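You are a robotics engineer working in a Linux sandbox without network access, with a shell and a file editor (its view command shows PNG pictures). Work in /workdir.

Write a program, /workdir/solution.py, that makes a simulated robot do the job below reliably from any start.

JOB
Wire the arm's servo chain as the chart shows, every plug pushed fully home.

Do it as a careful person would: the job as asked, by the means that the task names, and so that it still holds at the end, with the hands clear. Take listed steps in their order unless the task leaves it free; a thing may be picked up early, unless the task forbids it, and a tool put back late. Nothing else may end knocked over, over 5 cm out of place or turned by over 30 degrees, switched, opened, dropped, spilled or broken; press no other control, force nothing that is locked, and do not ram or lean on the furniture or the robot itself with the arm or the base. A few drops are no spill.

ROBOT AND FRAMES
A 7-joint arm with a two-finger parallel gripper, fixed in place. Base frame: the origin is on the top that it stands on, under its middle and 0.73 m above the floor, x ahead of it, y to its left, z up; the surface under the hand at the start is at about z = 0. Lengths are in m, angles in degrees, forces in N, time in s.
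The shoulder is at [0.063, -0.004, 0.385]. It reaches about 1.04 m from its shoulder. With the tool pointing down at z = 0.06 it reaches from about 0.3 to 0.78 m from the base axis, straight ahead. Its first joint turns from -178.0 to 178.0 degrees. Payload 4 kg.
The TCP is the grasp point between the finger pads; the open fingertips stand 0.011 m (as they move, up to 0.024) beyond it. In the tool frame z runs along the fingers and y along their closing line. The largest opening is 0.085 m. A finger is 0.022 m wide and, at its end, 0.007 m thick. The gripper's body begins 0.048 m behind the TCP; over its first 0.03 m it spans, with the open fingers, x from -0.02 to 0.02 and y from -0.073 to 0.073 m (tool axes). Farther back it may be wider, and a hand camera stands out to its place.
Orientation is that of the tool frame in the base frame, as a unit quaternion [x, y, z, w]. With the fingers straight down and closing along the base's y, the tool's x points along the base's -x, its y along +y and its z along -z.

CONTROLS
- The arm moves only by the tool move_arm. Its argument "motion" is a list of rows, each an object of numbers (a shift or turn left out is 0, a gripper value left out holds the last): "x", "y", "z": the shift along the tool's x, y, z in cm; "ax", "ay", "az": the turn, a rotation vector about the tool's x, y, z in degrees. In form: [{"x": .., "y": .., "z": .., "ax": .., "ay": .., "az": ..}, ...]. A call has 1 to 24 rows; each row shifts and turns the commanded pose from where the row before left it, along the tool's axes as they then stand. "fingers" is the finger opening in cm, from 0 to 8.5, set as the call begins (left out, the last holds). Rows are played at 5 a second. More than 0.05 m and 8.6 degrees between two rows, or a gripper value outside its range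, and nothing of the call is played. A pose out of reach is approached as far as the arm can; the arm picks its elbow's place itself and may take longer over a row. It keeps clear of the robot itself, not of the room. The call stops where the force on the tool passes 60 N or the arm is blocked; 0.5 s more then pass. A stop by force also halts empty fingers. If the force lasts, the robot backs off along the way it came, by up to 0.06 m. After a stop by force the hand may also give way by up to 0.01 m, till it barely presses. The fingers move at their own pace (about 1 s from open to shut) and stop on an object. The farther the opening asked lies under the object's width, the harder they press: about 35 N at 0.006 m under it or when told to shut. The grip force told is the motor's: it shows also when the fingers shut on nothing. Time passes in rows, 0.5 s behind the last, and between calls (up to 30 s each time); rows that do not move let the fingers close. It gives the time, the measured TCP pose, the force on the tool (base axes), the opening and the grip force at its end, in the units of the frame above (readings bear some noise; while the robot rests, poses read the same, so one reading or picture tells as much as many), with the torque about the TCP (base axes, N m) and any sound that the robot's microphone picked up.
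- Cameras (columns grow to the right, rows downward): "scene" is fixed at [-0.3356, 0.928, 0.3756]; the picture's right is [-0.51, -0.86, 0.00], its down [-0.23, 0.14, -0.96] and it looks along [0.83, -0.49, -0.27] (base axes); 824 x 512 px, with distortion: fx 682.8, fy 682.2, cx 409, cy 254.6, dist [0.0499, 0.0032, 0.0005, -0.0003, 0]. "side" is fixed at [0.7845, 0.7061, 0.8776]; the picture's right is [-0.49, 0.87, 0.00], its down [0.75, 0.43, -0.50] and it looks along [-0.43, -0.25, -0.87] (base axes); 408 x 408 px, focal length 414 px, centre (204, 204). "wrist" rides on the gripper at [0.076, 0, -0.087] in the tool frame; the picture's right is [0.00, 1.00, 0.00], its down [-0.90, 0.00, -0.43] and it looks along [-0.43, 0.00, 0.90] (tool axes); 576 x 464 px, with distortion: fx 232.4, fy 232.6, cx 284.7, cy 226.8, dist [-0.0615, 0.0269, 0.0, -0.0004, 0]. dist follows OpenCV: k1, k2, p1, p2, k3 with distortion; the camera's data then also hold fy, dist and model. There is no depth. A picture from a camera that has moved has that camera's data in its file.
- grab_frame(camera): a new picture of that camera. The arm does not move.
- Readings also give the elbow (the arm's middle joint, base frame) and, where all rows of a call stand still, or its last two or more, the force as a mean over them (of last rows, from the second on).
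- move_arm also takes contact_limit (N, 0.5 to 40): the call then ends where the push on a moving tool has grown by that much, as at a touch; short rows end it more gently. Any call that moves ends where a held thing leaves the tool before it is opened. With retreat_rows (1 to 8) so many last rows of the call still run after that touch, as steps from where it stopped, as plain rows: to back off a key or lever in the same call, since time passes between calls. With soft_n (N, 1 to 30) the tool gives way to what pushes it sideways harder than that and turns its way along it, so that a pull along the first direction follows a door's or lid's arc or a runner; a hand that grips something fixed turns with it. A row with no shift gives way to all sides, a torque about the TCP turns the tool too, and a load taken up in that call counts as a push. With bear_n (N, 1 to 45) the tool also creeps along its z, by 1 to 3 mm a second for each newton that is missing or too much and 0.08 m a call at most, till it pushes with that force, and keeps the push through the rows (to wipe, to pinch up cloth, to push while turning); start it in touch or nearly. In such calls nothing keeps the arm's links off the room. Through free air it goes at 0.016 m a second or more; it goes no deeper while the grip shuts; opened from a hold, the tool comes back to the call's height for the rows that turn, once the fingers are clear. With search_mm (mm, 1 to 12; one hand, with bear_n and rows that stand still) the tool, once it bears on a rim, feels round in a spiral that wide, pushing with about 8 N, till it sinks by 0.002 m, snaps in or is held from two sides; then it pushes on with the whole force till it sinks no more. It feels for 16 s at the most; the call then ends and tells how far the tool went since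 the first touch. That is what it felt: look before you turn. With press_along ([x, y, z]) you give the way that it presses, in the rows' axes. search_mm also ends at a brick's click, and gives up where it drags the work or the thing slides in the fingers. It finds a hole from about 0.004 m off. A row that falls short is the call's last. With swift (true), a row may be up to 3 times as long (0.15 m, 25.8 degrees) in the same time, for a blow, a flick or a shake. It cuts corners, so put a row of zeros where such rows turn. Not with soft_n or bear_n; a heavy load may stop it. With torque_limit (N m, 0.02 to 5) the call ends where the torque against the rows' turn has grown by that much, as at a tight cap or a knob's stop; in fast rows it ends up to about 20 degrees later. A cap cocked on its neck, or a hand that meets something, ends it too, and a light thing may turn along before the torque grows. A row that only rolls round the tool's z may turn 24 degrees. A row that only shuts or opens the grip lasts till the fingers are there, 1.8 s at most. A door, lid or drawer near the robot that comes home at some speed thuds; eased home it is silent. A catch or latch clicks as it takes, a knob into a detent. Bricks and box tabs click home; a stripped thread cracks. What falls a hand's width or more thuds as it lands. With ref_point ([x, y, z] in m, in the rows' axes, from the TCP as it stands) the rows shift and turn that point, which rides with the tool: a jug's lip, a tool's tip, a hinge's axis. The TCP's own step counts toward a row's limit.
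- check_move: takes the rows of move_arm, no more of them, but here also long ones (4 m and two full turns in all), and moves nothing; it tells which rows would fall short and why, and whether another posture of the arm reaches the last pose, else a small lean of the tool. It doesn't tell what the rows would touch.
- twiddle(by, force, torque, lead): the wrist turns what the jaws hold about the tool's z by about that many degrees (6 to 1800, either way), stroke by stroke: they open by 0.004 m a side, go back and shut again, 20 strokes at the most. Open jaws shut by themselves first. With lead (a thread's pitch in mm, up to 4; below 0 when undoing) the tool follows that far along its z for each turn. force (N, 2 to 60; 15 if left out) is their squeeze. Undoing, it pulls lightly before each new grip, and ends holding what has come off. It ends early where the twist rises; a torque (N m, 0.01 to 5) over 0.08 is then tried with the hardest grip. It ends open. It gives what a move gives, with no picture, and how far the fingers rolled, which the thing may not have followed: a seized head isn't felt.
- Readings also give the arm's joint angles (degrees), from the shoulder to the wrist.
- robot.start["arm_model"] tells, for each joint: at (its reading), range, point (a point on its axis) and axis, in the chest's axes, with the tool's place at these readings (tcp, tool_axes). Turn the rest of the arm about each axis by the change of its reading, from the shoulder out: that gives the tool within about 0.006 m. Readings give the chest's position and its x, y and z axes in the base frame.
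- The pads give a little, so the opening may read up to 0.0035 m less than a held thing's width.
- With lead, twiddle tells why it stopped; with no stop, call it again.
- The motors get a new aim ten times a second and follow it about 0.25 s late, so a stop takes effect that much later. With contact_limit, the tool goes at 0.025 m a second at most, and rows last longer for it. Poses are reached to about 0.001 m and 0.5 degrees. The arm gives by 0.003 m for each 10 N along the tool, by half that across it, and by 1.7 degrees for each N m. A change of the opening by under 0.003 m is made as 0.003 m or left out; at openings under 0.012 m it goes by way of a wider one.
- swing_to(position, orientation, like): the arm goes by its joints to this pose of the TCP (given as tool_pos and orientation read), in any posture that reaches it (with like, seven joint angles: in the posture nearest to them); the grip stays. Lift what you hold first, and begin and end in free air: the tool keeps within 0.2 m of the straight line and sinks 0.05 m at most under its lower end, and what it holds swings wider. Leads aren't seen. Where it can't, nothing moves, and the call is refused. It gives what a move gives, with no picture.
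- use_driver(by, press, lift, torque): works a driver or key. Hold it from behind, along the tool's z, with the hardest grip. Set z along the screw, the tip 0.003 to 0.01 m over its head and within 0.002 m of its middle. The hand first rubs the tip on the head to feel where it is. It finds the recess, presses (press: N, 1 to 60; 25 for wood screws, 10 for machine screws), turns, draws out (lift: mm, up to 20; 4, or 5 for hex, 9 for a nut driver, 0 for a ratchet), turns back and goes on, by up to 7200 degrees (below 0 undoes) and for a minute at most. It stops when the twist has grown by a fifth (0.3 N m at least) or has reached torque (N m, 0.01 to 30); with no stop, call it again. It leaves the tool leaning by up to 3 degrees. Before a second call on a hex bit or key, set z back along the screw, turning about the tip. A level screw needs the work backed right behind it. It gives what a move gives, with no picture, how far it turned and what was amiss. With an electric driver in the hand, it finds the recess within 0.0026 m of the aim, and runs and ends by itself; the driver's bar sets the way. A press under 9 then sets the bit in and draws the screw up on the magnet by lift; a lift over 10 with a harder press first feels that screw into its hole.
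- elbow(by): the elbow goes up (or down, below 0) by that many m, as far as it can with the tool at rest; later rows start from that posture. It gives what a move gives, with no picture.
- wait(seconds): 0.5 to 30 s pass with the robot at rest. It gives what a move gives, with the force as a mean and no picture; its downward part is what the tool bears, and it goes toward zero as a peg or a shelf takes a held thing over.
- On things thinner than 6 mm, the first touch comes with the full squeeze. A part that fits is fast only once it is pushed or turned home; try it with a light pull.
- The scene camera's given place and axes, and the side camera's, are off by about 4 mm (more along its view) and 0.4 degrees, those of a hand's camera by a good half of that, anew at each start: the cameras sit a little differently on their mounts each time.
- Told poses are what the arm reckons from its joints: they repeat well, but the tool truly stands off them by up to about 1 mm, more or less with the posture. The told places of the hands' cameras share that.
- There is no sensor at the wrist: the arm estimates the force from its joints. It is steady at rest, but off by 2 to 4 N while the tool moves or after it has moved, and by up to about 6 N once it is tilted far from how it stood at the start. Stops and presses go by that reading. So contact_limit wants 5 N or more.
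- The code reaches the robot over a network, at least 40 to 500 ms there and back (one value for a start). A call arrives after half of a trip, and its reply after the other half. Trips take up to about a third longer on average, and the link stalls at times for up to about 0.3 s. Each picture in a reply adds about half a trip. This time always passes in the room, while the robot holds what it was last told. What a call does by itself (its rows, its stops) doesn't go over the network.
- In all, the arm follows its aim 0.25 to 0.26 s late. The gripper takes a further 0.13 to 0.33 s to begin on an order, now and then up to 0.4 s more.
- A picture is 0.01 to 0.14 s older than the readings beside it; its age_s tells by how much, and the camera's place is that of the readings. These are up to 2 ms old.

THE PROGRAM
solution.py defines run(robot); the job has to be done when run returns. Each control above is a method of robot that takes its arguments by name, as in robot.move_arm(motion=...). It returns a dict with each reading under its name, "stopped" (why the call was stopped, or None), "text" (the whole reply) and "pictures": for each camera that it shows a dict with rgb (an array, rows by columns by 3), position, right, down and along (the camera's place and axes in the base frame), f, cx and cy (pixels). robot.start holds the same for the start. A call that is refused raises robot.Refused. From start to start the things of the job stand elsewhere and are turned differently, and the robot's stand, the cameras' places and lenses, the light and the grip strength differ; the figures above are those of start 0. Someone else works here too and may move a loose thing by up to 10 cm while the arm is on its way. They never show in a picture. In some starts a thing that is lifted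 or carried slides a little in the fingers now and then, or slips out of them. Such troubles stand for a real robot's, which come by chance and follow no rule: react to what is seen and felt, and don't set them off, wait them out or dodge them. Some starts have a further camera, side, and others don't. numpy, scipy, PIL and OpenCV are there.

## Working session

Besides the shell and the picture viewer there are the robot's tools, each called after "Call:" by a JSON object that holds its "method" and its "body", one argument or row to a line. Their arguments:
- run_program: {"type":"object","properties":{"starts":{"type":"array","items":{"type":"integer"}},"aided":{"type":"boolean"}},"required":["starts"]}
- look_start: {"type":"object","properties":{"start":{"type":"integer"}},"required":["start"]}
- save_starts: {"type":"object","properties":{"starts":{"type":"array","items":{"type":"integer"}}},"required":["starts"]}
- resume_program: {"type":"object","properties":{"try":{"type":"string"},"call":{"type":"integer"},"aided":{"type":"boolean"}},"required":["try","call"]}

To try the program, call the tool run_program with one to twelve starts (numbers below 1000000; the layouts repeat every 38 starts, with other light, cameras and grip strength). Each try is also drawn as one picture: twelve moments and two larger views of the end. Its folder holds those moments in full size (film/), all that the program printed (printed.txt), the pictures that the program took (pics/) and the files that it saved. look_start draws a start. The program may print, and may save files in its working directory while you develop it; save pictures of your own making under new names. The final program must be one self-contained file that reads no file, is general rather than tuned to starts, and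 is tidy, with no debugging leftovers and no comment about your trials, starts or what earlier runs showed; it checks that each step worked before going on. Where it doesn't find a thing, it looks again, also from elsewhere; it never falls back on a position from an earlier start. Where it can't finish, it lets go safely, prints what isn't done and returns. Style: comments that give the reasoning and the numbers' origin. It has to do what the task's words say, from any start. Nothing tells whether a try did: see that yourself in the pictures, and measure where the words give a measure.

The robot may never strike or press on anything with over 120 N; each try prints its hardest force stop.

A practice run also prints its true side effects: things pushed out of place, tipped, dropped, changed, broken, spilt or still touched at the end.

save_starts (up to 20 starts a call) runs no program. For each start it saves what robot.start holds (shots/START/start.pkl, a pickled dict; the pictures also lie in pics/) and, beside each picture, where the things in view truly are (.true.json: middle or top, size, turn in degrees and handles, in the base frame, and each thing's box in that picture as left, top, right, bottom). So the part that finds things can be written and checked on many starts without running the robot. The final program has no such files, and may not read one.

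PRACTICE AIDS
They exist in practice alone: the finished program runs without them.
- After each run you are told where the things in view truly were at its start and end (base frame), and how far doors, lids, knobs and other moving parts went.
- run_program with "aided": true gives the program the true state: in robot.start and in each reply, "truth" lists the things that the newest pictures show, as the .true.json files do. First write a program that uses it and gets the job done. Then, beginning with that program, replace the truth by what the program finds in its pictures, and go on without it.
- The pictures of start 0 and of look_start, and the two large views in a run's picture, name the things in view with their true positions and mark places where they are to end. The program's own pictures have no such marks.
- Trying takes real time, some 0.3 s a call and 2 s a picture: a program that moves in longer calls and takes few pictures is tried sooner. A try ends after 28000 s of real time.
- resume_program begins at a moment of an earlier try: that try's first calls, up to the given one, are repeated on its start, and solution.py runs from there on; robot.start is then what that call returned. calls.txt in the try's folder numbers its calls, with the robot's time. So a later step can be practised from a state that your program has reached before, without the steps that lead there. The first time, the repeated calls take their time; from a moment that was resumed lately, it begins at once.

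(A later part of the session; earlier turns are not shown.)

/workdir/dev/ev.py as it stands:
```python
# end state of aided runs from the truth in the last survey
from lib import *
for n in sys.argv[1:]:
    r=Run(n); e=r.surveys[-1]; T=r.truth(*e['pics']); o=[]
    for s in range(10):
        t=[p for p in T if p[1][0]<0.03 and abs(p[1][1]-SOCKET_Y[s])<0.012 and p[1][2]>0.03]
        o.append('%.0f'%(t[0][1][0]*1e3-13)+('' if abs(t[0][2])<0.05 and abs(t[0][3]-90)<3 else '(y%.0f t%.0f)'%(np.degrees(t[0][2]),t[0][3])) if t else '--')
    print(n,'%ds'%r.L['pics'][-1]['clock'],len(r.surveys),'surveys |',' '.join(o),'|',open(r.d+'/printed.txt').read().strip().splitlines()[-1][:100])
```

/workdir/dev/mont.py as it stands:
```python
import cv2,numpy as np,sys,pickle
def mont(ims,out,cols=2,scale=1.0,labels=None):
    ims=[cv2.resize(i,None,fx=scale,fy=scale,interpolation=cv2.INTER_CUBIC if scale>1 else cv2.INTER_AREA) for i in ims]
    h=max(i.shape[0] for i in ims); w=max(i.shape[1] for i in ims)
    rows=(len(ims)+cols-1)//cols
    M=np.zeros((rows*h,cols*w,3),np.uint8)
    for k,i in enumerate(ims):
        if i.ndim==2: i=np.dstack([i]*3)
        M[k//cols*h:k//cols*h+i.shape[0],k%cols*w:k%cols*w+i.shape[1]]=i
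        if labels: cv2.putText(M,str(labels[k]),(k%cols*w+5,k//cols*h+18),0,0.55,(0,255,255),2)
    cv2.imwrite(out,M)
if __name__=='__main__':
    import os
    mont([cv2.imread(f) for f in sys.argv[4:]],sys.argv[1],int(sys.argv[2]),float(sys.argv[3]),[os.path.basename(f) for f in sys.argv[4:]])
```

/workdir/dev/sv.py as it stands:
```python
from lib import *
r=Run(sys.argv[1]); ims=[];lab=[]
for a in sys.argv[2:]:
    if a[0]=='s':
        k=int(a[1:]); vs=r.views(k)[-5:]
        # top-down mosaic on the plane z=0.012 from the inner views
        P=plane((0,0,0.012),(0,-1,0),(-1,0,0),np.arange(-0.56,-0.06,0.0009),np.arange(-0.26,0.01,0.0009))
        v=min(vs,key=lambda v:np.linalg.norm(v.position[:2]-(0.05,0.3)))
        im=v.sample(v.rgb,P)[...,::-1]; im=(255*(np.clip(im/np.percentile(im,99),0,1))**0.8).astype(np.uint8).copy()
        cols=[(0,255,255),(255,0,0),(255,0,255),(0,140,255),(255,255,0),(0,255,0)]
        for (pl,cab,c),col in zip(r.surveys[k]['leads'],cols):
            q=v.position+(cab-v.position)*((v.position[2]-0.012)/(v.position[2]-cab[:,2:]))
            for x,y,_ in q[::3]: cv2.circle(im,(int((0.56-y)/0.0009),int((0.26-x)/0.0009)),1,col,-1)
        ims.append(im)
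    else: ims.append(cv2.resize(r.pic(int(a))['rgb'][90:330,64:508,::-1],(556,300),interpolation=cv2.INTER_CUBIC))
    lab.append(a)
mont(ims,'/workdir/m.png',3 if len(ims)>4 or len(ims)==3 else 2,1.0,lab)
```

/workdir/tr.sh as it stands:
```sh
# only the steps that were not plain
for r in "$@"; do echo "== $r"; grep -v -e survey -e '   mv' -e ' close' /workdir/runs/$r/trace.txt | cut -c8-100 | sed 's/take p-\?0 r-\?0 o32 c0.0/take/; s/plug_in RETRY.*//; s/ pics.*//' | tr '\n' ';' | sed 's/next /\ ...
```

Call:
{"method": "run_program", "body": {
  "starts": [7,18,19,25,26,27,29,30,31,32,34,36],
  "aided": true
}}

```text
start 7: the program ran to its end; ended at 639 s after 305 calls; force stops 0; side effects: none; picture: runs/023_start7/film.png
truly, at the start (base frame, m): power lead middle [0.654, 0.007, 0.003]; power plug middle [0.548, 0.006, 0.008], turned 77.0 degrees; power plug middle [0.559, 0.053, 0.008], turned 77.0 degrees; bus lead middle [0.613, 0.148, 0.003]; bus plug middle [0.508, 0.128, 0.008], turned 88.0 degrees; bus plug middle [0.51, 0.176, 0.008], turned 88.0 degrees; bus lead middle [0.584, 0.242, 0.003]; bus plug middle [0.478, 0.26, 0.008], turned 67.0 degrees; bus plug middle [0.496, 0.304, 0.008], turned 67.0 degrees; bus lead middle [0.601, 0.411, 0.003]; bus plug middle [0.494, 0.411, 0.008], turned 77.0 degrees; bus plug middle [0.505, 0.458, 0.008], turned 77.0 degrees; bus lead middle [0.574, 0.568, 0.003]; bus plug middle [0.467, 0.554, 0.008], turned 85.0 degrees; bus plug middle [0.472, 0.601, 0.008], turned 85.0 degrees; wiring chart middle [0.207, 0.335, 0.133], turned 94.0 degrees
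truly, at the end (base frame, m): power lead middle [0.527, 0.049, 0.022]; power plug middle [0.427, 0.005, 0.042], turned 90.0 degrees; power plug middle [0.427, 0.093, 0.042], turned 89.0 degrees; bus lead middle [0.52, 0.216, 0.025]; bus plug middle [0.425, 0.127, 0.042], turned 90.0 degrees; bus plug middle [0.425, 0.303, 0.042], turned 90.0 degrees; bus lead middle [0.524, 0.268, 0.022]; bus plug middle [0.426, 0.201, 0.042], turned 90.0 degrees; bus plug middle [0.425, 0.337, 0.042], turned 90.0 degrees; bus lead middle [0.521, 0.319, 0.024]; bus plug middle [0.426, 0.235, 0.042], turned 90.0 degrees; bus plug middle [0.426, 0.405, 0.042], turned 90.0 degrees; bus lead middle [0.528, 0.472, 0.022]; bus plug middle [0.425, 0.439, 0.042], turned 90.0 degrees; bus plug middle [0.425, 0.507, 0.042], turned 90.0 degrees; target cube middle [0.381, -0.19, 0.016], turned 105.0 degrees
The chain is wired, all plugs home.

start 18: the program ran to its end; ended at 550 s after 284 calls; force stops 0; side effects: none; picture: runs/023_start18/film.png
truly, at the start (base frame, m): power lead middle [0.549, 0.519, 0.003]; power plug middle [0.599, 0.426, 0.008], turned -165.0 degrees; power plug middle [0.553, 0.413, 0.008], turned -165.0 degrees; bus lead middle [0.454, 0.557, 0.003]; bus plug middle [0.503, 0.453, 0.008], turned -160.0 degrees; bus plug middle [0.45, 0.457, 0.008], turned -167.0 degrees; bus lead middle [0.338, 0.504, 0.003]; bus plug middle [0.383, 0.405, 0.008], turned -165.0 degrees; bus plug middle [0.346, 0.4, 0.008], turned -164.0 degrees; bus lead middle [0.25, 0.476, 0.003]; bus plug middle [0.257, 0.369, 0.008], turned 171.0 degrees; bus plug middle [0.21, 0.377, 0.008], turned 171.0 degrees; bus lead middle [0.06, 0.496, 0.003];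 bus plug middle [0.088, 0.392, 0.008], turned -178.0 degrees; bus plug middle [0.04, 0.39, 0.008], turned -178.0 degrees; ballast slug middle [-0.135, 0.395, 0.015], turned 90.0 degrees
truly, at the end (base frame, m): power lead middle [0.55, 0.427, 0.022]; power plug middle [0.595, 0.327, 0.042], turned -180.0 degrees; power plug middle [0.507, 0.327, 0.042], turned -180.0 degrees; bus lead middle [0.384, 0.42, 0.025]; bus plug middle [0.473, 0.326, 0.042], turned -180.0 degrees; bus plug middle [0.297, 0.326, 0.042], turned 180.0 degrees; bus lead middle [0.339, 0.422, 0.02]; bus plug middle [0.399, 0.326, 0.042], turned 180.0 degrees; bus plug middle [0.263, 0.326, 0.042], turned 179.0 degrees; bus lead middle [0.281, 0.421, 0.025]; bus plug middle [0.365, 0.326, 0.042], turned -180.0 degrees; bus plug middle [0.195, 0.326, 0.042], turned 180.0 degrees; bus lead middle [0.127, 0.428, 0.022]; bus plug middle [0.161, 0.326, 0.042], turned -180.0 degrees; bus plug middle [0.093, 0.326, 0.042], turned -180.0 degrees; wiring chart middle [0.358, 0.124, 0.133], turned 172.0 degrees
The chain is wired, all plugs home.

start 19: the program ran to its end; ended at 544 s after 283 calls; force stops 0; side effects: none; picture: runs/023_start19/film.png
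truly, at the start (base frame, m): power lead middle [0.647, -0.065, 0.003]; power plug middle [0.543, -0.083, 0.008], turned 86.0 degrees; power plug middle [0.546, -0.035, 0.008], turned 86.0 degrees; bus lead middle [0.635, 0.061, 0.003]; bus plug middle [0.531, 0.088, 0.008], turned 63.0 degrees; bus plug middle [0.553, 0.13, 0.008], turned 63.0 degrees; bus lead middle [0.581, 0.252, 0.003]; bus plug middle [0.484, 0.206, 0.008], turned 103.0 degrees; bus plug middle [0.473, 0.253, 0.008], turned 103.0 degrees; bus lead middle [0.666, 0.371, 0.003]; bus plug middle [0.59, 0.295, 0.008], turned 122.0 degrees; bus plug middle [0.565, 0.335, 0.008], turned 123.0 degrees; bus lead middle [0.572, 0.391, 0.003]; bus plug middle [0.47, 0.349, 0.008], turned 90.0 degrees; bus plug middle [0.47, 0.397, 0.008], turned 91.0 degrees; target cube middle [0.469, -0.24, 0.016], turned 96.0 degrees
truly, at the end (base frame, m): power lead middle [0.527, -0.001, 0.022]; power plug middle [0.427, -0.045, 0.042], turned 90.0 degrees; power plug middle [0.427, 0.043, 0.042], turned 90.0 degrees; bus lead middle [0.52, 0.165, 0.024]; bus plug middle [0.425, 0.077, 0.042], turned 90.0 degrees; bus plug middle [0.425, 0.253, 0.042], turned 90.0 degrees; bus lead middle [0.524, 0.219, 0.022]; bus plug middle [0.426, 0.151, 0.042], turned 90.0 degrees; bus plug middle [0.425, 0.287, 0.042], turned 90.0 degrees; bus lead middle [0.521, 0.269, 0.025]; bus plug middle [0.426, 0.185, 0.042], turned 90.0 degrees; bus plug middle [0.425, 0.355, 0.042], turned 90.0 degrees; bus lead middle [0.526, 0.437, 0.022]; bus plug middle [0.425, 0.389, 0.042], turned 90.0 degrees; bus plug middle [0.425, 0.457, 0.042], turned 90.0 degrees; target cube middle [0.381, -0.24, 0.016], turned 105.0 degrees
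The chain is wired, all plugs home.

start 25: the program ran to its end; ended at 630 s after 284 calls; force stops 0; side effects: none; picture: runs/023_start25/film.png
truly, at the start (base frame, m): power lead middle [0.518, 0.572, 0.003]; power plug middle [0.558, 0.474, 0.008], turned -171.0 degrees; power plug middle [0.51, 0.467, 0.008], turned -172.0 degrees; bus lead middle [0.457, 0.509, 0.003]; bus plug middle [0.465, 0.401, 0.008], turned 171.0 degrees; bus plug middle [0.418, 0.409, 0.008], turned 171.0 degrees; bus lead middle [0.347, 0.509, 0.003]; bus plug middle [0.378, 0.406, 0.008], turned -176.0 degrees; bus plug middle [0.33, 0.403, 0.008], turned -176.0 degrees; bus lead middle [0.196, 0.486, 0.003]; bus plug middle [0.248, 0.392, 0.008], turned -164.0 degrees; bus plug middle [0.202, 0.379, 0.008], turned -164.0 degrees; bus lead middle [0.088, 0.5, 0.003]; bus plug middle [0.128, 0.4, 0.008], turned -171.0 degrees; bus plug middle [0.081, 0.393, 0.008], turned -171.0 degrees; wiring chart middle [0.386, 0.103, 0.133], turned 165.0 degrees
truly, at the end (base frame, m): power lead middle [0.552, 0.428, 0.021]; power plug middle [0.595, 0.327, 0.042], turned 180.0 degrees; power plug middle [0.507, 0.328, 0.041], turned -180.0 degrees; bus lead middle [0.385, 0.42, 0.024]; bus plug middle [0.473, 0.326, 0.042], turned -180.0 degrees; bus plug middle [0.297, 0.326, 0.042], turned 180.0 degrees; bus lead middle [0.332, 0.424, 0.022]; bus plug middle [0.399, 0.326, 0.042], turned -180.0 degrees; bus plug middle [0.263, 0.326, 0.042], turned 180.0 degrees; bus lead middle [0.281, 0.421, 0.025]; bus plug middle [0.365, 0.326, 0.042], turned -180.0 degrees; bus plug middle [0.195, 0.326, 0.042], turned -180.0 degrees; bus lead middle [0.127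, 0.428, 0.022]; bus plug middle [0.161, 0.326, 0.042], turned -179.0 degrees; bus plug middle [0.093, 0.326, 0.042], turned -180.0 degrees; wiring chart middle [0.386, 0.103, 0.133], turned 165.0 degrees
The chain is wired, all plugs home.

start 26: the program ran to its end; ended at 621 s after 284 calls; force stops 0; side effects: none; picture: runs/023_start26/film.png
truly, at the start (base frame, m): power lead middle [0.637, 0.578, 0.003]; power plug middle [0.607, 0.476, 0.008], turned 151.0 degrees; power plug middle [0.565, 0.499, 0.008], turned 151.0 degrees; bus lead middle [0.416, 0.487, 0.003]; bus plug middle [0.46, 0.388, 0.008], turned -169.0 degrees; bus plug middle [0.412, 0.379, 0.008], turned -169.0 degrees; bus lead middle [0.345, 0.545, 0.003]; bus plug middle [0.374, 0.442, 0.008], turned -177.0 degrees; bus plug middle [0.326, 0.439, 0.008], turned -177.0 degrees; bus lead middle [0.204, 0.504, 0.003]; bus plug middle [0.256, 0.409, 0.008], turned -164.0 degrees; bus plug middle [0.21, 0.396, 0.008], turned -164.0 degrees; bus lead middle [0.028, 0.465, 0.003]; bus plug middle [0.056, 0.362, 0.008], turned -178.0 degrees; bus plug middle [0.008, 0.36, 0.008], turned -178.0 degrees; ballast slug middle [-0.135, 0.395, 0.015], turned 90.0 degrees
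truly, at the end (base frame, m): power lead middle [0.551, 0.427, 0.022]; power plug middle [0.595, 0.328, 0.042], turned 180.0 degrees; power plug middle [0.507, 0.328, 0.042], turned 179.0 degrees; bus lead middle [0.385, 0.42, 0.024]; bus plug middle [0.473, 0.326, 0.042], turned -180.0 degrees; bus plug middle [0.297, 0.326, 0.042], turned 180.0 degrees; bus lead middle [0.328, 0.424, 0.021]; bus plug middle [0.399, 0.326, 0.042], turned 180.0 degrees; bus plug middle [0.263, 0.326, 0.042], turned 180.0 degrees; bus lead middle [0.281, 0.421, 0.025]; bus plug middle [0.365, 0.326, 0.042], turned -180.0 degrees; bus plug middle [0.195, 0.326, 0.042], turned 180.0 degrees; bus lead middle [0.127, 0.428, 0.023]; bus plug middle [0.161, 0.326, 0.042], turned -180.0 degrees; bus plug middle [0.093, 0.326, 0.042], turned 180.0 degrees; target cube middle [0.79, 0.281, 0.016], turned -165.0 degrees
The chain is wired, all plugs home.

start 27: the program ran to its end; ended at 615 s after 283 calls; force stops 0; side effects: none; picture: runs/023_start27/film.png
truly, at the start (base frame, m): power lead middle [0.626, 0.026, 0.003]; power plug middle [0.541, -0.036, 0.008], turned 114.0 degrees; power plug middle [0.521, 0.008, 0.008], turned 114.0 degrees; bus lead middle [0.64, 0.13, 0.003]; bus plug middle [0.535, 0.158, 0.008], turned 61.0 degrees; bus plug middle [0.559, 0.199, 0.008], turned 62.0 degrees; bus lead middle [0.613, 0.227, 0.003]; bus plug middle [0.515, 0.27, 0.008], turned 53.0 degrees; bus plug middle [0.543, 0.308, 0.008], turned 53.0 degrees; bus lead middle [0.653, 0.366, 0.003]; bus plug middle [0.546, 0.377, 0.008], turned 71.0 degrees; bus plug middle [0.561, 0.423, 0.008], turned 71.0 degrees; bus lead middle [0.577, 0.471, 0.003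]; bus plug middle [0.473, 0.443, 0.008], turned 92.0 degrees; bus plug middle [0.471, 0.491, 0.008], turned 92.0 degrees; wiring chart middle [0.21, 0.348, 0.133], turned 79.0 degrees
truly, at the end (base frame, m): power lead middle [0.527, 0.049, 0.022]; power plug middle [0.427, 0.005, 0.042], turned 90.0 degrees; power plug middle [0.427, 0.093, 0.042], turned 90.0 degrees; bus lead middle [0.52, 0.215, 0.024]; bus plug middle [0.425, 0.127, 0.042], turned 90.0 degrees; bus plug middle [0.425, 0.303, 0.042], turned 90.0 degrees; bus lead middle [0.524, 0.269, 0.022]; bus plug middle [0.425, 0.201, 0.042], turned 90.0 degrees; bus plug middle [0.426, 0.337, 0.042], turned 90.0 degrees; bus lead middle [0.521, 0.319, 0.025]; bus plug middle [0.426, 0.235, 0.042], turned 90.0 degrees; bus plug middle [0.425, 0.405, 0.042], turned 90.0 degrees; bus lead middle [0.528, 0.473, 0.022]; bus plug middle [0.425, 0.439, 0.042], turned 90.0 degrees; bus plug middle [0.425, 0.507, 0.042], turned 90.0 degrees; target cube middle [0.381, -0.19, 0.016], turned 105.0 degrees
The chain is wired, all plugs home.

start 29: the program ran to its end; ended at 1048 s after 453 calls; force stops 0; side effects: none; picture: runs/023_start29/film.png
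truly, at the start (base frame, m): power lead middle [0.537, 0.701, 0.003]; power plug middle [0.571, 0.603, 0.008], turned 180.0 degrees; power plug middle [0.521, 0.595, 0.008], turned -172.0 degrees; bus lead middle [0.526, 0.611, 0.003]; bus plug middle [0.521, 0.503, 0.008], turned 164.0 degrees; bus plug middle [0.475, 0.516, 0.008], turned 165.0 degrees; bus lead middle [0.312, 0.599, 0.003]; bus plug middle [0.339, 0.506, 0.008], turned -160.0 degrees; bus plug middle [0.294, 0.489, 0.008], turned -160.0 degrees; bus lead middle [0.269, 0.664, 0.003]; bus plug middle [0.256, 0.557, 0.008], turned 160.0 degrees; bus plug middle [0.211, 0.573, 0.008], turned 160.0 degrees; bus lead middle [0.164, 0.565, 0.003]; bus plug middle [0.198, 0.463, 0.008], turned -174.0 degrees; bus plug middle [0.151, 0.459, 0.008], turned -174.0 degrees; ballast slug middle [-0.135, 0.495, 0.015], turned 90.0 degrees
truly, at the end (base frame, m): power lead middle [0.551, 0.528, 0.023]; power plug middle [0.595, 0.428, 0.042], turned -180.0 degrees; power plug middle [0.507, 0.427, 0.042], turned 180.0 degrees; bus lead middle [0.393, 0.518, 0.02]; bus plug middle [0.473, 0.426, 0.042], turned 180.0 degrees; bus plug middle [0.297, 0.426, 0.042], turned 180.0 degrees; bus lead middle [0.366, 0.514, 0.022]; bus plug middle [0.4, 0.427, 0.042], turned 177.0 degrees; bus plug middle [0.264, 0.427, 0.042], turned 176.0 degrees; bus lead middle [0.28, 0.52, 0.023]; bus plug middle [0.365, 0.426, 0.042], turned -180.0 degrees; bus plug middle [0.195, 0.426, 0.042], turned 180.0 degrees; bus lead middle [0.126, 0.528, 0.023]; bus plug middle [0.161, 0.426, 0.042], turned -180.0 degrees; bus plug middle [0.093, 0.426, 0.042], turned -180.0 degrees; control board middle [-0.11, 0.405, 0.005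], turned -177.0 degrees
Looking again: the fingers did not close on the lead alone.
Looking again: the cable was caught.
Looking again: the plug fell out of the socket.
The chain is wired, all plugs home.

start 30: the program ran to its end; ended at 558 s after 284 calls; force stops 0; side effects: none; picture: runs/023_start30/film.png
truly, at the start (base frame, m): power lead middle [0.506, 0.534, 0.003]; power plug middle [0.566, 0.447, 0.008], turned -158.0 degrees; power plug middle [0.522, 0.429, 0.008], turned -158.0 degrees; bus lead middle [0.473, 0.465, 0.005]; bus plug middle [0.515, 0.365, 0.008], turned -175.0 degrees; bus plug middle [0.467, 0.361, 0.008], turned -175.0 degrees; bus lead middle [0.366, 0.543, 0.003]; bus plug middle [0.385, 0.438, 0.008], turned 178.0 degrees; bus plug middle [0.337, 0.44, 0.008], turned 178.0 degrees; bus lead middle [0.257, 0.484, 0.003]; bus plug middle [0.237, 0.379, 0.008], turned 157.0 degrees; bus plug middle [0.193, 0.398, 0.008], turned 157.0 degrees; bus lead middle [0.024, 0.477, 0.003]; bus plug middle [0.07, 0.38, 0.008], turned -168.0 degrees; bus plug middle [0.023, 0.37, 0.008], turned -168.0 degrees; wiring chart middle [0.363, 0.098, 0.133], turned -167.0 degrees
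truly, at the end (base frame, m): power lead middle [0.551, 0.427, 0.023]; power plug middle [0.595, 0.327, 0.042], turned -180.0 degrees; power plug middle [0.507, 0.327, 0.042], turned 180.0 degrees; bus lead middle [0.381, 0.421, 0.026]; bus plug middle [0.473, 0.325, 0.042], turned -180.0 degrees; bus plug middle [0.297, 0.325, 0.042], turned 180.0 degrees; bus lead middle [0.332, 0.424, 0.022]; bus plug middle [0.399, 0.325, 0.042], turned 180.0 degrees; bus plug middle [0.263, 0.326, 0.042], turned 180.0 degrees; bus lead middle [0.281, 0.421, 0.025]; bus plug middle [0.365, 0.326, 0.042], turned -180.0 degrees; bus plug middle [0.195, 0.325, 0.042], turned -180.0 degrees; bus lead middle [0.128, 0.428, 0.022]; bus plug middle [0.161, 0.326, 0.042], turned -180.0 degrees; bus plug middle [0.093, 0.325, 0.042], turned 180.0 degrees; target cube middle [0.79, 0.281, 0.016], turned -165.0 degrees
The chain is wired, all plugs home.

start 31: the program ran to its end; ended at 980 s after 447 calls; force stops 0; side effects: none; picture: runs/023_start31/film.png
truly, at the start (base frame, m): power lead middle [0.618, 0.088, 0.002]; power plug middle [0.532, 0.028, 0.008], turned 112.0 degrees; power plug middle [0.514, 0.072, 0.008], turned 112.0 degrees; bus lead middle [0.518, 0.128, 0.003]; bus plug middle [0.423, 0.086, 0.008], turned 100.0 degrees; bus plug middle [0.407, 0.132, 0.008], turned 96.0 degrees; bus lead middle [0.533, 0.191, 0.004]; bus plug middle [0.429, 0.205, 0.008], turned 70.0 degrees; bus plug middle [0.438, 0.239, 0.008], turned 75.0 degrees; bus lead middle [0.548, 0.338, 0.003]; bus plug middle [0.441, 0.352, 0.008], turned 69.0 degrees; bus plug middle [0.458, 0.397, 0.008], turned 69.0 degrees; bus lead middle [0.549, 0.507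, 0.003]; bus plug middle [0.448, 0.471, 0.008], turned 97.0 degrees; bus plug middle [0.442, 0.519, 0.008], turned 97.0 degrees; target cube middle [0.545, -0.19, 0.016], turned 78.0 degrees
truly, at the end (base frame, m): power lead middle [0.427, 0.049, 0.022]; power plug middle [0.327, 0.005, 0.042], turned 90.0 degrees; power plug middle [0.327, 0.093, 0.042], turned 90.0 degrees; bus lead middle [0.42, 0.215, 0.024]; bus plug middle [0.325, 0.127, 0.042], turned 90.0 degrees; bus plug middle [0.326, 0.303, 0.042], turned 90.0 degrees; bus lead middle [0.424, 0.269, 0.022]; bus plug middle [0.326, 0.201, 0.042], turned 90.0 degrees; bus plug middle [0.325, 0.337, 0.042], turned 90.0 degrees; bus lead middle [0.421, 0.319, 0.025]; bus plug middle [0.325, 0.235, 0.042], turned 90.0 degrees; bus plug middle [0.325, 0.405, 0.042], turned 90.0 degrees; bus lead middle [0.44, 0.431, 0.013]; bus plug middle [0.325, 0.439, 0.042], turned 90.0 degrees; bus plug middle [0.364, 0.492, 0.008], turned 73.0 degrees; target cube middle [0.281, -0.19, 0.016], turned 105.0 degrees
Not done: 3 OUT to 4 IN is not plugged in.

start 32: the program ran to its end; ended at 962 s after 520 calls; force stops 0; side effects: none; picture: runs/023_start32/film.png
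truly, at the start (base frame, m): power lead middle [0.942, -0.063, 0.003]; power plug middle [0.87, -0.14, 0.008], turned 124.0 degrees; power plug middle [0.843, -0.1, 0.008], turned 124.0 degrees; bus lead middle [0.848, 0.084, 0.003]; bus plug middle [0.765, 0.016, 0.008], turned 116.0 degrees; bus plug middle [0.744, 0.059, 0.008], turned 116.0 degrees; bus lead middle [0.749, 0.105, 0.003]; bus plug middle [0.657, 0.049, 0.008], turned 109.0 degrees; bus plug middle [0.642, 0.095, 0.008], turned 109.0 degrees; bus lead middle [0.619, 0.235, 0.003]; bus plug middle [0.56, 0.145, 0.008], turned 134.0 degrees; bus plug middle [0.527, 0.18, 0.008], turned 134.0 degrees; bus lead middle [0.638, 0.334, 0.003]; bus plug middle [0.563, 0.258, 0.008], turned 123.0 degrees; bus plug middle [0.537, 0.298, 0.008], turned 123.0 degrees; board spacer middle [0.371, 0.421, 0.008], turned 45.0 degrees
truly, at the end (base frame, m): power lead middle [0.8, -0.039, 0.013]; power plug middle [0.796, -0.135, 0.008], turned 158.0 degrees; power plug middle [0.731, -0.127, 0.042], turned 135.0 degrees; bus lead middle [0.71, 0.025, 0.024]; bus plug middle [0.706, -0.104, 0.042], turned 135.0 degrees; bus plug middle [0.581, 0.02, 0.042], turned 135.0 degrees; bus lead middle [0.675, 0.066, 0.022]; bus plug middle [0.654, -0.052, 0.042], turned 135.0 degrees; bus plug middle [0.558, 0.044, 0.042], turned 135.0 degrees; bus lead middle [0.638, 0.099, 0.025]; bus plug middle [0.63, -0.028, 0.042], turned 135.0 degrees; bus plug middle [0.509, 0.092, 0.042], turned 135.0 degrees; bus lead middle [0.638, 0.334, 0.003]; bus plug middle [0.563, 0.258, 0.008], turned 123.0 degrees; bus plug middle [0.537, 0.298, 0.008], turned 123.0 degrees; control board middle [0.279, 0.293, 0.005], turned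 138.0 degrees
Looking again: the plug fell out of the socket.
Looking again: the plug did not sit right in the fingers.
Looking again: the plug did not sit right in the fingers.
Looking again: the plug did not sit right in the fingers.
Looking again: the plug did not sit right in the fingers.
Not done: battery DC to controller DC is not plugged in; 3 OUT to 4 IN is not plugged in.

start 34: the program ran to its end; ended at 783 s after 365 calls; force stops 0; side effects: none; picture: runs/023_start34/film.png
truly, at the start (base frame, m): power lead middle [0.646, -0.036, 0.003]; power plug middle [0.545, -0.008, 0.008], turned 61.0 degrees; power plug middle [0.568, 0.035, 0.008], turned 61.0 degrees; bus lead middle [0.634, 0.195, 0.003]; bus plug middle [0.552, 0.125, 0.008], turned 118.0 degrees; bus plug middle [0.53, 0.168, 0.008], turned 118.0 degrees; bus lead middle [0.574, 0.3, 0.003]; bus plug middle [0.468, 0.281, 0.008], turned 87.0 degrees; bus plug middle [0.471, 0.329, 0.008], turned 87.0 degrees; bus lead middle [0.574, 0.467, 0.004]; bus plug middle [0.484, 0.404, 0.008], turned 112.0 degrees; bus plug middle [0.47, 0.45, 0.008], turned 113.0 degrees; bus lead middle [0.622, 0.535, 0.004]; bus plug middle [0.522, 0.516, 0.008], turned 82.0 degrees; bus plug middle [0.514, 0.552, 0.008], turned 96.0 degrees; wiring chart middle [0.22, 0.322, 0.133], turned 93.0 degrees
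truly, at the end (base frame, m): power lead middle [0.527, 0.049, 0.022]; power plug middle [0.427, 0.005, 0.042], turned 90.0 degrees; power plug middle [0.427, 0.093, 0.042], turned 90.0 degrees; bus lead middle [0.52, 0.215, 0.024]; bus plug middle [0.426, 0.127, 0.042], turned 90.0 degrees; bus plug middle [0.425, 0.303, 0.042], turned 90.0 degrees; bus lead middle [0.524, 0.269, 0.022]; bus plug middle [0.425, 0.201, 0.042], turned 90.0 degrees; bus plug middle [0.425, 0.337, 0.042], turned 90.0 degrees; bus lead middle [0.52, 0.328, 0.026]; bus plug middle [0.426, 0.235, 0.042], turned 90.0 degrees; bus plug middle [0.427, 0.405, 0.041], turned 89.0 degrees; bus lead middle [0.52, 0.451, 0.022]; bus plug middle [0.426, 0.439, 0.042], turned 90.0 degrees; bus plug middle [0.426, 0.507, 0.042], turned 90.0 degrees; target cube middle [0.381, -0.19, 0.016], turned 105.0 degrees
Looking again: the plug fell out of the socket.
The chain is wired, all plugs home.

start 36: the program ran to its end; ended at 757 s after 321 calls; force stops 0; side effects: none; picture: runs/023_start36/film.png
truly, at the start (base frame, m): power lead middle [0.629, -0.009, 0.003]; power plug middle [0.529, 0.025, 0.008], turned 58.0 degrees; power plug middle [0.554, 0.066, 0.008], turned 58.0 degrees; bus lead middle [0.568, 0.099, 0.003]; bus plug middle [0.46, 0.077, 0.008], turned 78.0 degrees; bus plug middle [0.47, 0.124, 0.008], turned 78.0 degrees; bus lead middle [0.579, 0.303, 0.004]; bus plug middle [0.479, 0.261, 0.008], turned 99.0 degrees; bus plug middle [0.472, 0.309, 0.008], turned 100.0 degrees; bus lead middle [0.642, 0.32, 0.003]; bus plug middle [0.547, 0.368, 0.008], turned 49.0 degrees; bus plug middle [0.577, 0.407, 0.008], turned 51.0 degrees; bus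 lead middle [0.578, 0.508, 0.003]; bus plug middle [0.477, 0.544, 0.008], turned 57.0 degrees; bus plug middle [0.503, 0.585, 0.008], turned 57.0 degrees; wiring chart middle [0.254, 0.207, 0.133], turned 90.0 degrees
truly, at the end (base frame, m): power lead middle [0.527, 0.049, 0.022]; power plug middle [0.427, 0.005, 0.042], turned 90.0 degrees; power plug middle [0.427, 0.093, 0.042], turned 90.0 degrees; bus lead middle [0.519, 0.223, 0.025]; bus plug middle [0.426, 0.127, 0.042], turned 90.0 degrees; bus plug middle [0.425, 0.303, 0.042], turned 90.0 degrees; bus lead middle [0.524, 0.269, 0.022]; bus plug middle [0.426, 0.201, 0.042], turned 90.0 degrees; bus plug middle [0.426, 0.337, 0.042], turned 90.0 degrees; bus lead middle [0.52, 0.319, 0.022]; bus plug middle [0.426, 0.235, 0.042], turned 90.0 degrees; bus plug middle [0.425, 0.405, 0.042], turned 90.0 degrees; bus lead middle [0.528, 0.472, 0.022]; bus plug middle [0.425, 0.439, 0.042], turned 90.0 degrees; bus plug middle [0.425, 0.507, 0.042], turned 90.0 degrees; wiring chart middle [0.254, 0.207, 0.133], turned 90.0 degrees
The chain is wired, all plugs home.
```

```bash
cd /workdir; sh tr.sh 023_start7 023_start29 023_start31 023_start32 023_start34 023_start36; cd dev; python ev.py 023_start29 023_start34 023_start36 023_start7
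```

```text
== 023_start7

9<-(55 593 8|-40); take p15 r8 o32 c0.6 w16.7; shifted to (75.6 545.7 183.9|-40 15 8);
== 023_start29

5<-(103 119 8|-15); take w15.9; pre#45 [-6 -1 21 y0 t98]; stuck; SQ0.4; sq#46 [-5 -0 22]; home;
0<-(184 24 8|42); take p0 r-15 o32 c1.3 w17.8; pre#78 [-4 -1 23]; home;
1<-(118 185 8|-66);
1<-(107 207 8|-64); take p0 r0 o32 c0.5 w15.9 e-24,0,0; !stop3;;
1<-(109 199 8|-65); take w15.9; !stop3; shifted to (105.2 206.8 190.1|-65 -0 0);
1<-(137 185 8|-70); take p0 r0 o20 c0.6 w3.0; shifted to (151.4 141.9 190.1|-70 -0 -0);
1<-(117 143 8|-72); take p-12 r-15 o26 c3.4 w17.0; pre#114 [-10 -1 23 y1 t84]; stuck; SQ0.5; sq#115 [-6 1 24 y-0 t80]; stuck;press_afresh RETRY the plug fell out of the socket;;
1<-(22 83 8|-12); take p0 r0 o20 c0.5 w3.3; shifted to (56.7 74.7 190.2|-19 -0 -0);
== 023_start31

0<-(200 -9 8|92); take p30 r0 o32 c0.6 w16.0; shifted to (203.5 -102.2 170.3|-88 30 -0);
9<-(104 532 8|-52); take p0 r0 o31 c0.9 w2.8; shifted to (126.2 503.9 190.0|-27 0 -0);
9<-(105 516 8|-53); take p0 r0 o31 c0.9 w3.2; shifted to (126.5 487.0 190.0|-28 0 0);
9<-(73 498 8|-37); take p0 r0 o43 c0.5 w16.0; shifted to (75.5 496.3 190.1|-12 -0 -0);
9<-(70 498 8|-34); take p0 r0 o43 c0.5 w16.0; shifted to (72.5 495.8 190.1|-9 0 0);
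9<-(69 498 8|-34); take p0 r0 o43 c0.5 w16.0; shifted to (71.0 495.6 190.1|-9 -0 0);
9<-(67 497 8|-32); take p0 r0 o43 c0.5 w16.0; shifted to (69.3 495.1 190.0|-7 0 0);
9<-(65 495 8|-30); take p0 r0 o43 c0.5 w16.0; shifted to (67.7 493.3 190.0|-5 -0 0);
9<-(62 493 8|-27); take p0 r0 o43 c0.5 w16.0; shifted to (64.1 491.8 190.0|-2 0 -0);
== 023_start32

5<-(153 227 8|-23); take p0 r0 o32 c0.4 w16.0 e24,0,0; pre#29 [-6 0 20]; home;
1<-(112 28 8|-11); take p-6 r-15 o32 c1.4 w17.2; pre#61 [-5 -1 25]; stuck; SQ0.0; sq#62 [-2 0 25]; home;
0<-(88 -21 8|44); take p6 r-15 o32 c1.4 w16.8; pre#70 [-7 -0 27]; stuck; SQ1.6; sq#71 [2 0 25 y-0 t78]; stuck;press_afresh RETRY the plug fell out of the socket;;
0<-(20 3 8|14); take p0 r-15 o20 c1.1 w2.1; shifted to (54.5 55.8 185.0|14 0 -15);
0<-(48 38 8|16); take p0 r-8 o20 c0.7 w2.7; shifted to (76.2 70.9 188.5|16 -0 -8);
0<-(58 35 8|27); take p12 r-8 o32 c0.9 w16.4; pre#93 [-6 -0 25]; stuck; SQ0.6; sq#94 [-5 -0 25 y0 t86]; stuck;;
0<-(58 35 8|26); take p12 r-8 o32 c0.9 w16.8; pre#102 [-6 -1 25]; stuck; SQ0.2; sq#103 [-5 0 26 y0 t87]; stuck; !stop1;;
0<-(56 36 8|26); take p0 r-8 o20 c0.7 w2.3; shifted to (78.2 72.8 188.3|26 0 -8);
0<-(56 36 8|27); take p12 r-8 o32 c0.9 w16.8; pre#118 [-6 -0 26]; stuck; SQ0.1; sq#119 [-5 0 25 y0 t87]; stuck; !stop0;;
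0<-(54 37 8|25); take p12 r-8 o32 c1.0 w16.8; pre#127 [-6 -0 25]; stuck; SQ0.4; sq#128 [-4 -0 25 y0 t88]; stuck;;
== 023_start34

7<-(29 453 8|-34); take p12 r0 o22 c1.6 w16.1; pre#69 [-10 0 23]; home;
8<-(72 408 8|-41); take p0 r0 o44 c0.7 w16.1; !stop2; shifted to (81.3 398.9 190.3|-41 -0 0);
8<-(85 415 8|-52); take p0 r0 o32 c0.6 w16.1 e-40,0,0; pre#92 [10 0 18 y-1 t74]; stuck; SQ-0.4; sq#93 [10 -0 18 y-1 t74]; stuck;press_afresh RETRY the plug fell out of the socket;;
8<-(31 431 19|-17); take p0 r-8 o25 c0.4 w16.1; shifted to (47.1 449.1 188.8|-17 0 -8);
8<-(62 451 16|-42); take p-17 r-4 o26 c0.6 w16.1; pre#108 [-6 0 24 y-0 t92]; home;
== 023_start36

4<-(88 346 10|-42); take p0 r0 o32 c0.3 w16.0 e0,16,12; pre#29 [-6 -1 20 y0 t86]; stuck; SQ-1.4; sq#30 [-6 0 20]; home;
9<-(88 578 8|-48); take p0 r8 o32 c0.3 w16.5; shifted to (72.6 559.8 188.6|-48 0 8);
023_start29 1047s 17 surveys | 2 1 1 2(y-3 t91) 1 1 2(y-4 t91) 1 1 1 | The chain is wired, all plugs home.
023_start34 782s 14 surveys | 1 0 1 -0 1 -0 -0 2 1 1 | The chain is wired, all plugs home.
023_start36 755s 12 surveys | -0 -0 0 0 0 -1 -0 -1 -1 -1 | The chain is wired, all plugs home.
023_start7 638s 12 surveys | -0 -0 -1 -0 -0 -1 -1 -0 -1 -1 | The chain is wired, all plugs home.
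```

```bash
cd /workdir/dev; cat lib.py; cat t11.py; grep -n survey ../runs/023_start31/trace.txt | tail -12 | cut -c1-200; python sv.py 023_start31 s9 s10 s11 s12 s13 s17
```

```text
import glob,sys,pickle,time,json
sys.path.insert(0,'/workdir/dev')
from mont import mont
_src=''.join(open(f).read() for f in sorted(glob.glob('/workdir/src/[a-y]_*.py')))
open('/workdir/dev/sol.py','w').write(_src)
import sol
from sol import *
def true_plugs(truths,frame):
    out={}
    for t in truths:
        if not t: continue
        for th in (t if isinstance(t,list) else t['things']):
            if th['name'] in('bus plug','power plug'):
                c=seen_from(frame,np.array([th['centre']]))[0]; yaw=wrap(np.radians(th['yaw']-90)-frame[2])
                c=c+heading(yaw)*(0.0025 if th['name']=='bus plug' else 0.001)
                out[tuple(th['centre'])]=('white' if th['name']=='bus plug' else 'red',c,yaw,th['tilt'],th['size'],th['foot_top_z'])
    return list(out.values())
def draw_plug(im,v,pose,col=(0,0,255),sc=1,off=(0,0)):
    p=Plug('white',pose); c=grid([-1,1],[-1,1],[-1,1])
    px=((v.project(pose[:3]+(c*BODY_HALF)@p.axes.T)-off+0.5)*sc-0.5)
    if np.abs(px).max()>5000: return
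    for i,j in itertools.combinations(range(8),2):
        if np.abs(c[i]-c[j]).sum()==2: cv2.line(im,tuple((px[i]*16).astype(int)),tuple((px[j]*16).astype(int)),col,1,cv2.LINE_AA,4)
def crop(v,c,half=24,sc=5,img=None):
    o=np.round(v.project(c)).astype(int)-half
    src=np.clip(v.rgb[...,::-1],0,255) if img is None else np.dstack([img]*3)*255
    src=cv2.copyMakeBorder(src.astype(np.uint8),200,200,200,200,0)
    o=np.clip(o,-200,500)
    return cv2.resize(src[o[1]+200:o[1]+200+2*half,o[0]+200:o[0]+200+2*half],None,fx=sc,fy=sc,interpolation=cv2.INTER_CUBIC),o
import os
class Run:
    def __init__(s,name):
        s.d=f'/workdir/runs/{name}'; s.L=pickle.load(open(s.d+'/log.pkl','rb'))
        s.files=[f for f in sorted(glob.glob(s.d+'/pics/*_wrist.png'),key=lambda f:int(os.path.basename(f).split('_')[0])) if not os.path.basename(f).startswith('000')]
        s.surveys=[e for e in s.L['ev'] if e['kind']=='survey']
    def pic(s,i): return dict(s.L['pics'][i],rgb=cv2.imread(s.files[i])[...,::-1].copy())
    def view(s,i,on_hand=True):
        p=s.pic(i); return View(p,p['frame'],p['mount'],on_hand)
    def views(s,k): return [s.view(i) for i in range(*s.surveys[k]['pics'])]
    def truth(s,a,b): return true_plugs([p['truth'] for p in s.L['pics'][a:b]],s.L['pics'][a]['frame'])
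    def drawn(s,k,which=2,lines=True):
        v=s.views(k)[which]; im=v.rgb[...,::-1].astype(np.uint8).copy()
        cols=[(0,255,255),(255,0,0),(255,0,255),(0,140,255),(255,255,0),(0,255,0)]
        for (pl,cab,c),col in zip(s.surveys[k]['leads'] if lines else [],cols):
            for q in v.project(cab[::2]):
                if abs(q).max()<2000: cv2.circle(im,tuple(np.round(q).astype(int)),1,col,-1)
        return im
from lib import *
class A:
    def reaches(s,p): return True
    def overreach(s,p): return -1
def leads_of(r,k):
    return [Lead(tuple(Plug(c,p,f,s) for c,p,s,f in pl),cab,c) for pl,cab,c in r.surveys[k]['leads']]
if __name__=='__main__':
  for name,ks in (('012_start0',(4,5)),('012_start1',(3,4,6,7,8)),('012_start4',(3,5,7))):
    r=Run(name)
    for k in ks:
        leads=leads_of(r,k)
        for l in leads:
            for p in l.plugs:
                if p.socket is None and p.pose[1]<0.33:
                    t=time.time(); ar=Surroundings(leads,l,p); g=plan_pick(A(),ar,p,3)
                    print(name,k,np.round(p.pose[:3]*1e3),round(np.degrees(p.pose[3])),None if g is None else ('c%.2f o%.0f'%(g.cost,g.opening*1e3),np.round(np.degrees(g.pose[4:]-p.pose[4:])),np.round(turn_z(-g.pose[3])@g.entry*1e3)),'%.1fs'%(time.time()-t))
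71: 442.5 survey 7 pics 62 67 cpu 9 costs [7, 7, 8, 10, 9] [[3, 6], [4, 7], [2, 5], [1]] gaps 6:0.0/0.86 3:0.0/0.84 5:0.0/0.90 2:0.0/0.92 4:0.0/0.91 7:0.0/0.92 1:1.0/0.89
76: 496.7 survey 8 pics 69 74 cpu 8 costs [7, 8, 8, 10, 9] [[2, 5], [3, 6], [4, 7], [1]] gaps 6:0.0/0.89 3:0.0/0.82 5:0.0/0.90 2:0.0/0.93 4:0.0/0.92 7:0.0/0.92 1:0.0/0.89
86: 549.2 survey 9 pics 77 82 cpu 9 costs [7, 8, 8, 10, 10] [[2, 5], [3, 6], [4, 7], [0, 1]] gaps 6:0.0/0.89 3:0.0/0.81 5:0.0/0.89 2:0.0/0.93 4:0.0/0.92 7:0.0/0.92 1:1.0/0.89 0:0.0/0.86
96: 604.2 survey 10 pics 85 90 cpu 9 costs [7, 7, 8, 8, 10] [[2, 5], [8], [3, 6], [4, 7], [0, 1]] gaps 6:0.0/0.88 3:0.0/0.82 5:0.0/0.90 2:0.0/0.93 4:0.0/0.92 7:0.0/0.92 1:1.0/0.88 0:0.0/0.87 8:0.0/0.9
101: 650.8 survey 11 pics 92 97 cpu 9 costs [7, 8, 8, 8, 9] [[2, 5], [8], [3, 6], [4, 7], [0, 1]] gaps 6:0.0/0.88 3:0.0/0.81 5:0.0/0.89 2:0.5/0.92 4:0.0/0.91 7:0.0/0.92 1:1.5/0.88 0:0.5/0.87 8:0.0/0.9
106: 696.3 survey 12 pics 99 104 cpu 9 costs [7, 7, 8, 8, 10] [[2, 5], [3, 6], [4, 7], [8], [0, 1]] gaps 6:0.0/0.88 3:0.0/0.83 5:0.0/0.89 2:0.0/0.93 4:0.0/0.91 7:0.0/0.92 1:1.0/0.91 0:0.0/0.87 8:0.0/0
111: 742.5 survey 13 pics 106 111 cpu 9 costs [7, 8, 8, 8, 10] [[3, 6], [2, 5], [4, 7], [8], [0, 1]] gaps 6:0.0/0.89 3:0.0/0.82 5:0.0/0.91 2:0.0/0.92 4:0.0/0.92 7:0.0/0.92 1:0.0/0.90 0:0.0/0.87 8:0.0/
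116: 789.2 survey 14 pics 113 118 cpu 10 costs [7, 7, 8, 8, 9] [[2, 5], [3, 6], [8], [4, 7], [0, 1]] gaps 6:0.0/0.88 3:0.0/0.83 5:0.0/0.90 2:0.0/0.93 4:0.0/0.92 7:0.0/0.92 1:0.0/0.89 0:0.0/0.86 8:0.0/
121: 837.5 survey 15 pics 120 125 cpu 10 costs [7, 8, 8, 8, 10] [[3, 6], [2, 5], [8], [4, 7], [0, 1]] gaps 6:0.0/0.87 3:0.0/0.80 5:0.0/0.90 2:0.0/0.93 4:0.0/0.92 7:0.0/0.92 1:1.0/0.90 0:0.0/0.87 8:0.0
126: 884.7 survey 16 pics 127 132 cpu 9 costs [7, 8, 8, 8, 10] [[3, 6], [8], [2, 5], [4, 7], [0, 1]] gaps 6:0.0/0.87 3:0.0/0.82 5:0.0/0.90 2:0.0/0.93 4:0.0/0.92 7:0.0/0.92 1:0.0/0.91 0:0.0/0.86 8:0.0/
131: 931.8 survey 17 pics 134 139 cpu 10 costs [7, 7, 8, 8, 10] [[3, 6], [2, 5], [4, 7], [8], [0, 1]] gaps 6:0.0/0.88 3:0.0/0.81 5:0.0/0.90 2:0.0/0.93 4:0.0/0.92 7:0.0/0.92 1:0.0/0.91 0:0.0/0.87 8:0.0
136: 979.6 survey 18 pics 141 146 cpu 9 costs [8, 8, 8, 8, 9] [[8], [3, 6], [2, 5], [4, 7], [0, 1]] gaps 6:0.0/0.88 3:0.0/0.80 5:0.0/0.91 2:0.0/0.93 4:0.0/0.90 7:0.0/0.92 1:0.0/0.90 0:0.0/0.87 8:0.0/0
```

View /workdir/m.png

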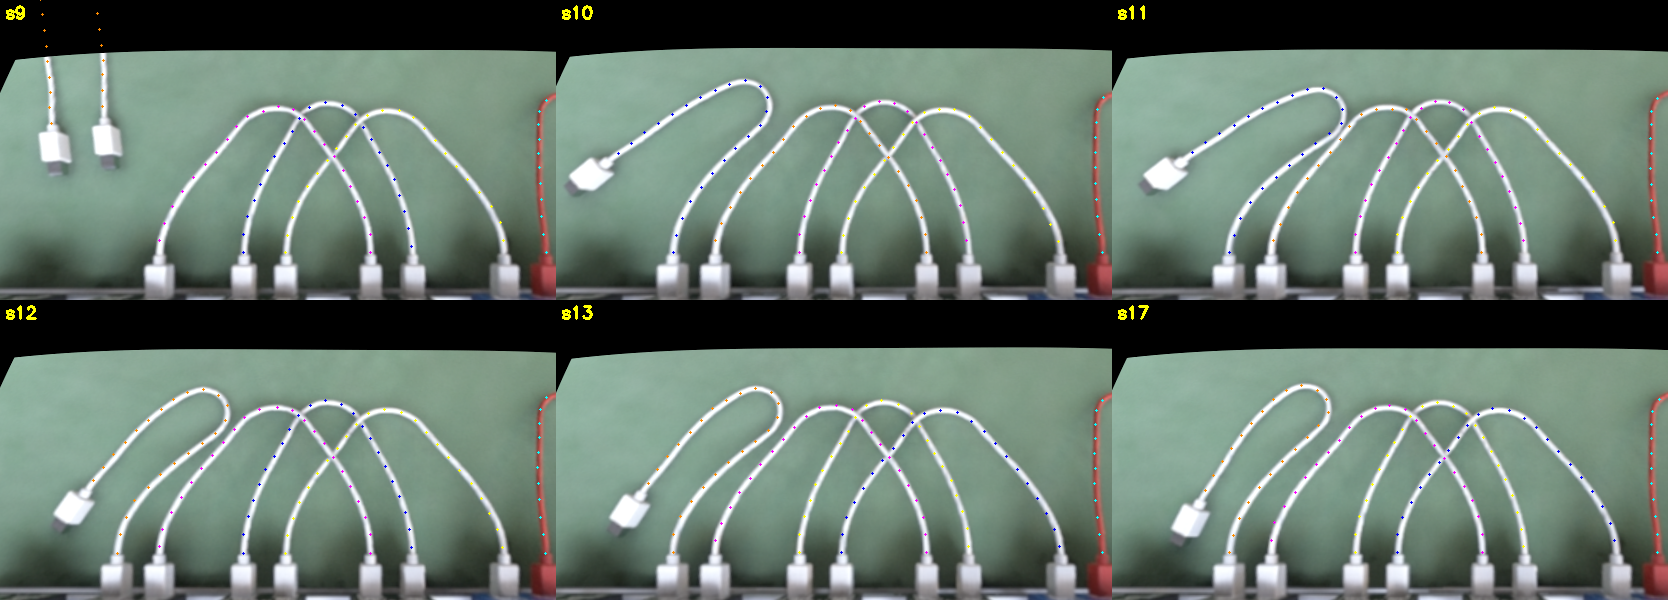

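```bash
cd /workdir/runs/023_start31; ls | head -20; tail -5 calls.txt | cut -c1-600; ls pics | tail -3; cat pics/$(ls pics | grep json | tail -1)
```

```text
calls.txt
film
film.png
log.pkl
pics
printed.txt
solution.py
trace.txt
443 974.6 s grab_frame
444 977.4 s move_arm
445 977.6 s grab_frame
446 979.6 s move_arm
447 979.8 s grab_frame
494_wrist.png
496_wrist.json
496_wrist.png
{"position": [0.3668, 0.0448, 0.3016], "right": [0.001, -1.0, 0.003], "down": [-0.9623, -0.0001, 0.272], "along": [-0.272, -0.003, -0.9623], "f": 232.4, "cx": 284.7, "cy": 226.8, "fy": 232.6, "dist": [-0.0615, 0.0269, 0.0, -0.0004, 0], "model": "radial", "age_s": 0.109}
```

View /workdir/runs/023_start31/film.png

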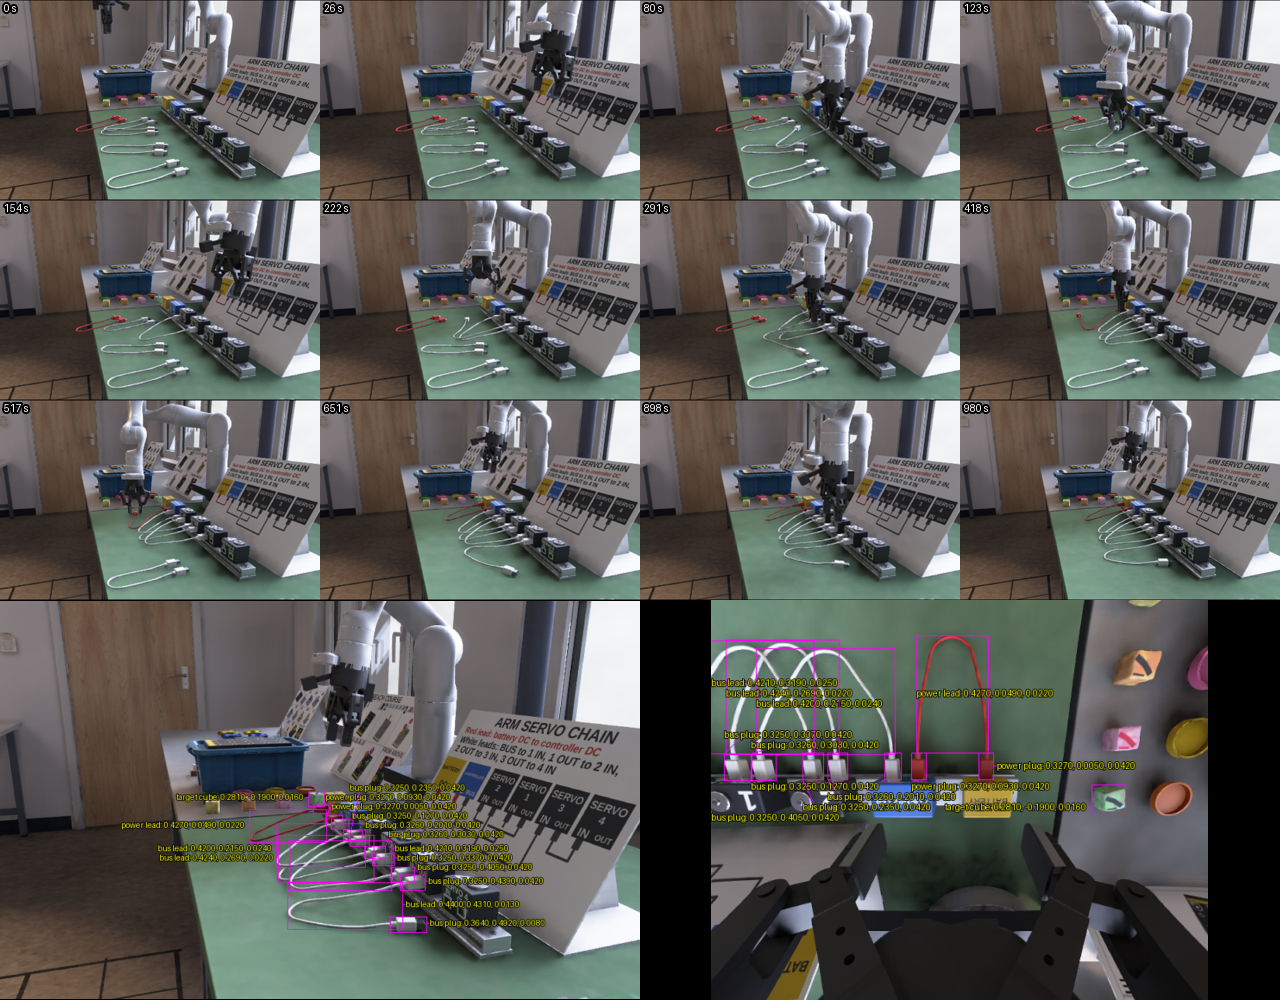

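```bash
cd /workdir; cat > solution.py <<'E'
import numpy as np
def run(robot):
    s=robot.start
    r=robot.move_arm(motion=[{"x":0.0}])
    print({k:r[k] for k in ('joint angles','elbow','tool_pos')})
    for i in range(3):
        r=robot.elbow(by=0.3)
        print({k:r[k] for k in ('joint angles','elbow','tool_pos','stopped')}); print(r['text'][:200])
    print(s.get('arm_model'))
E
grep -n -i elbow runs/023_start31/calls.txt; grep -n "517\.\|51[0-9]\.[0-9] s" runs/023_start31/calls.txt | head
```

```text
3:3 8.2 s elbow
230:230 510.4 s move_arm
231:231 510.6 s grab_frame
232:232 512.7 s move_arm
233:233 516.8 s move_arm
234:234 518.5 s move_arm
```

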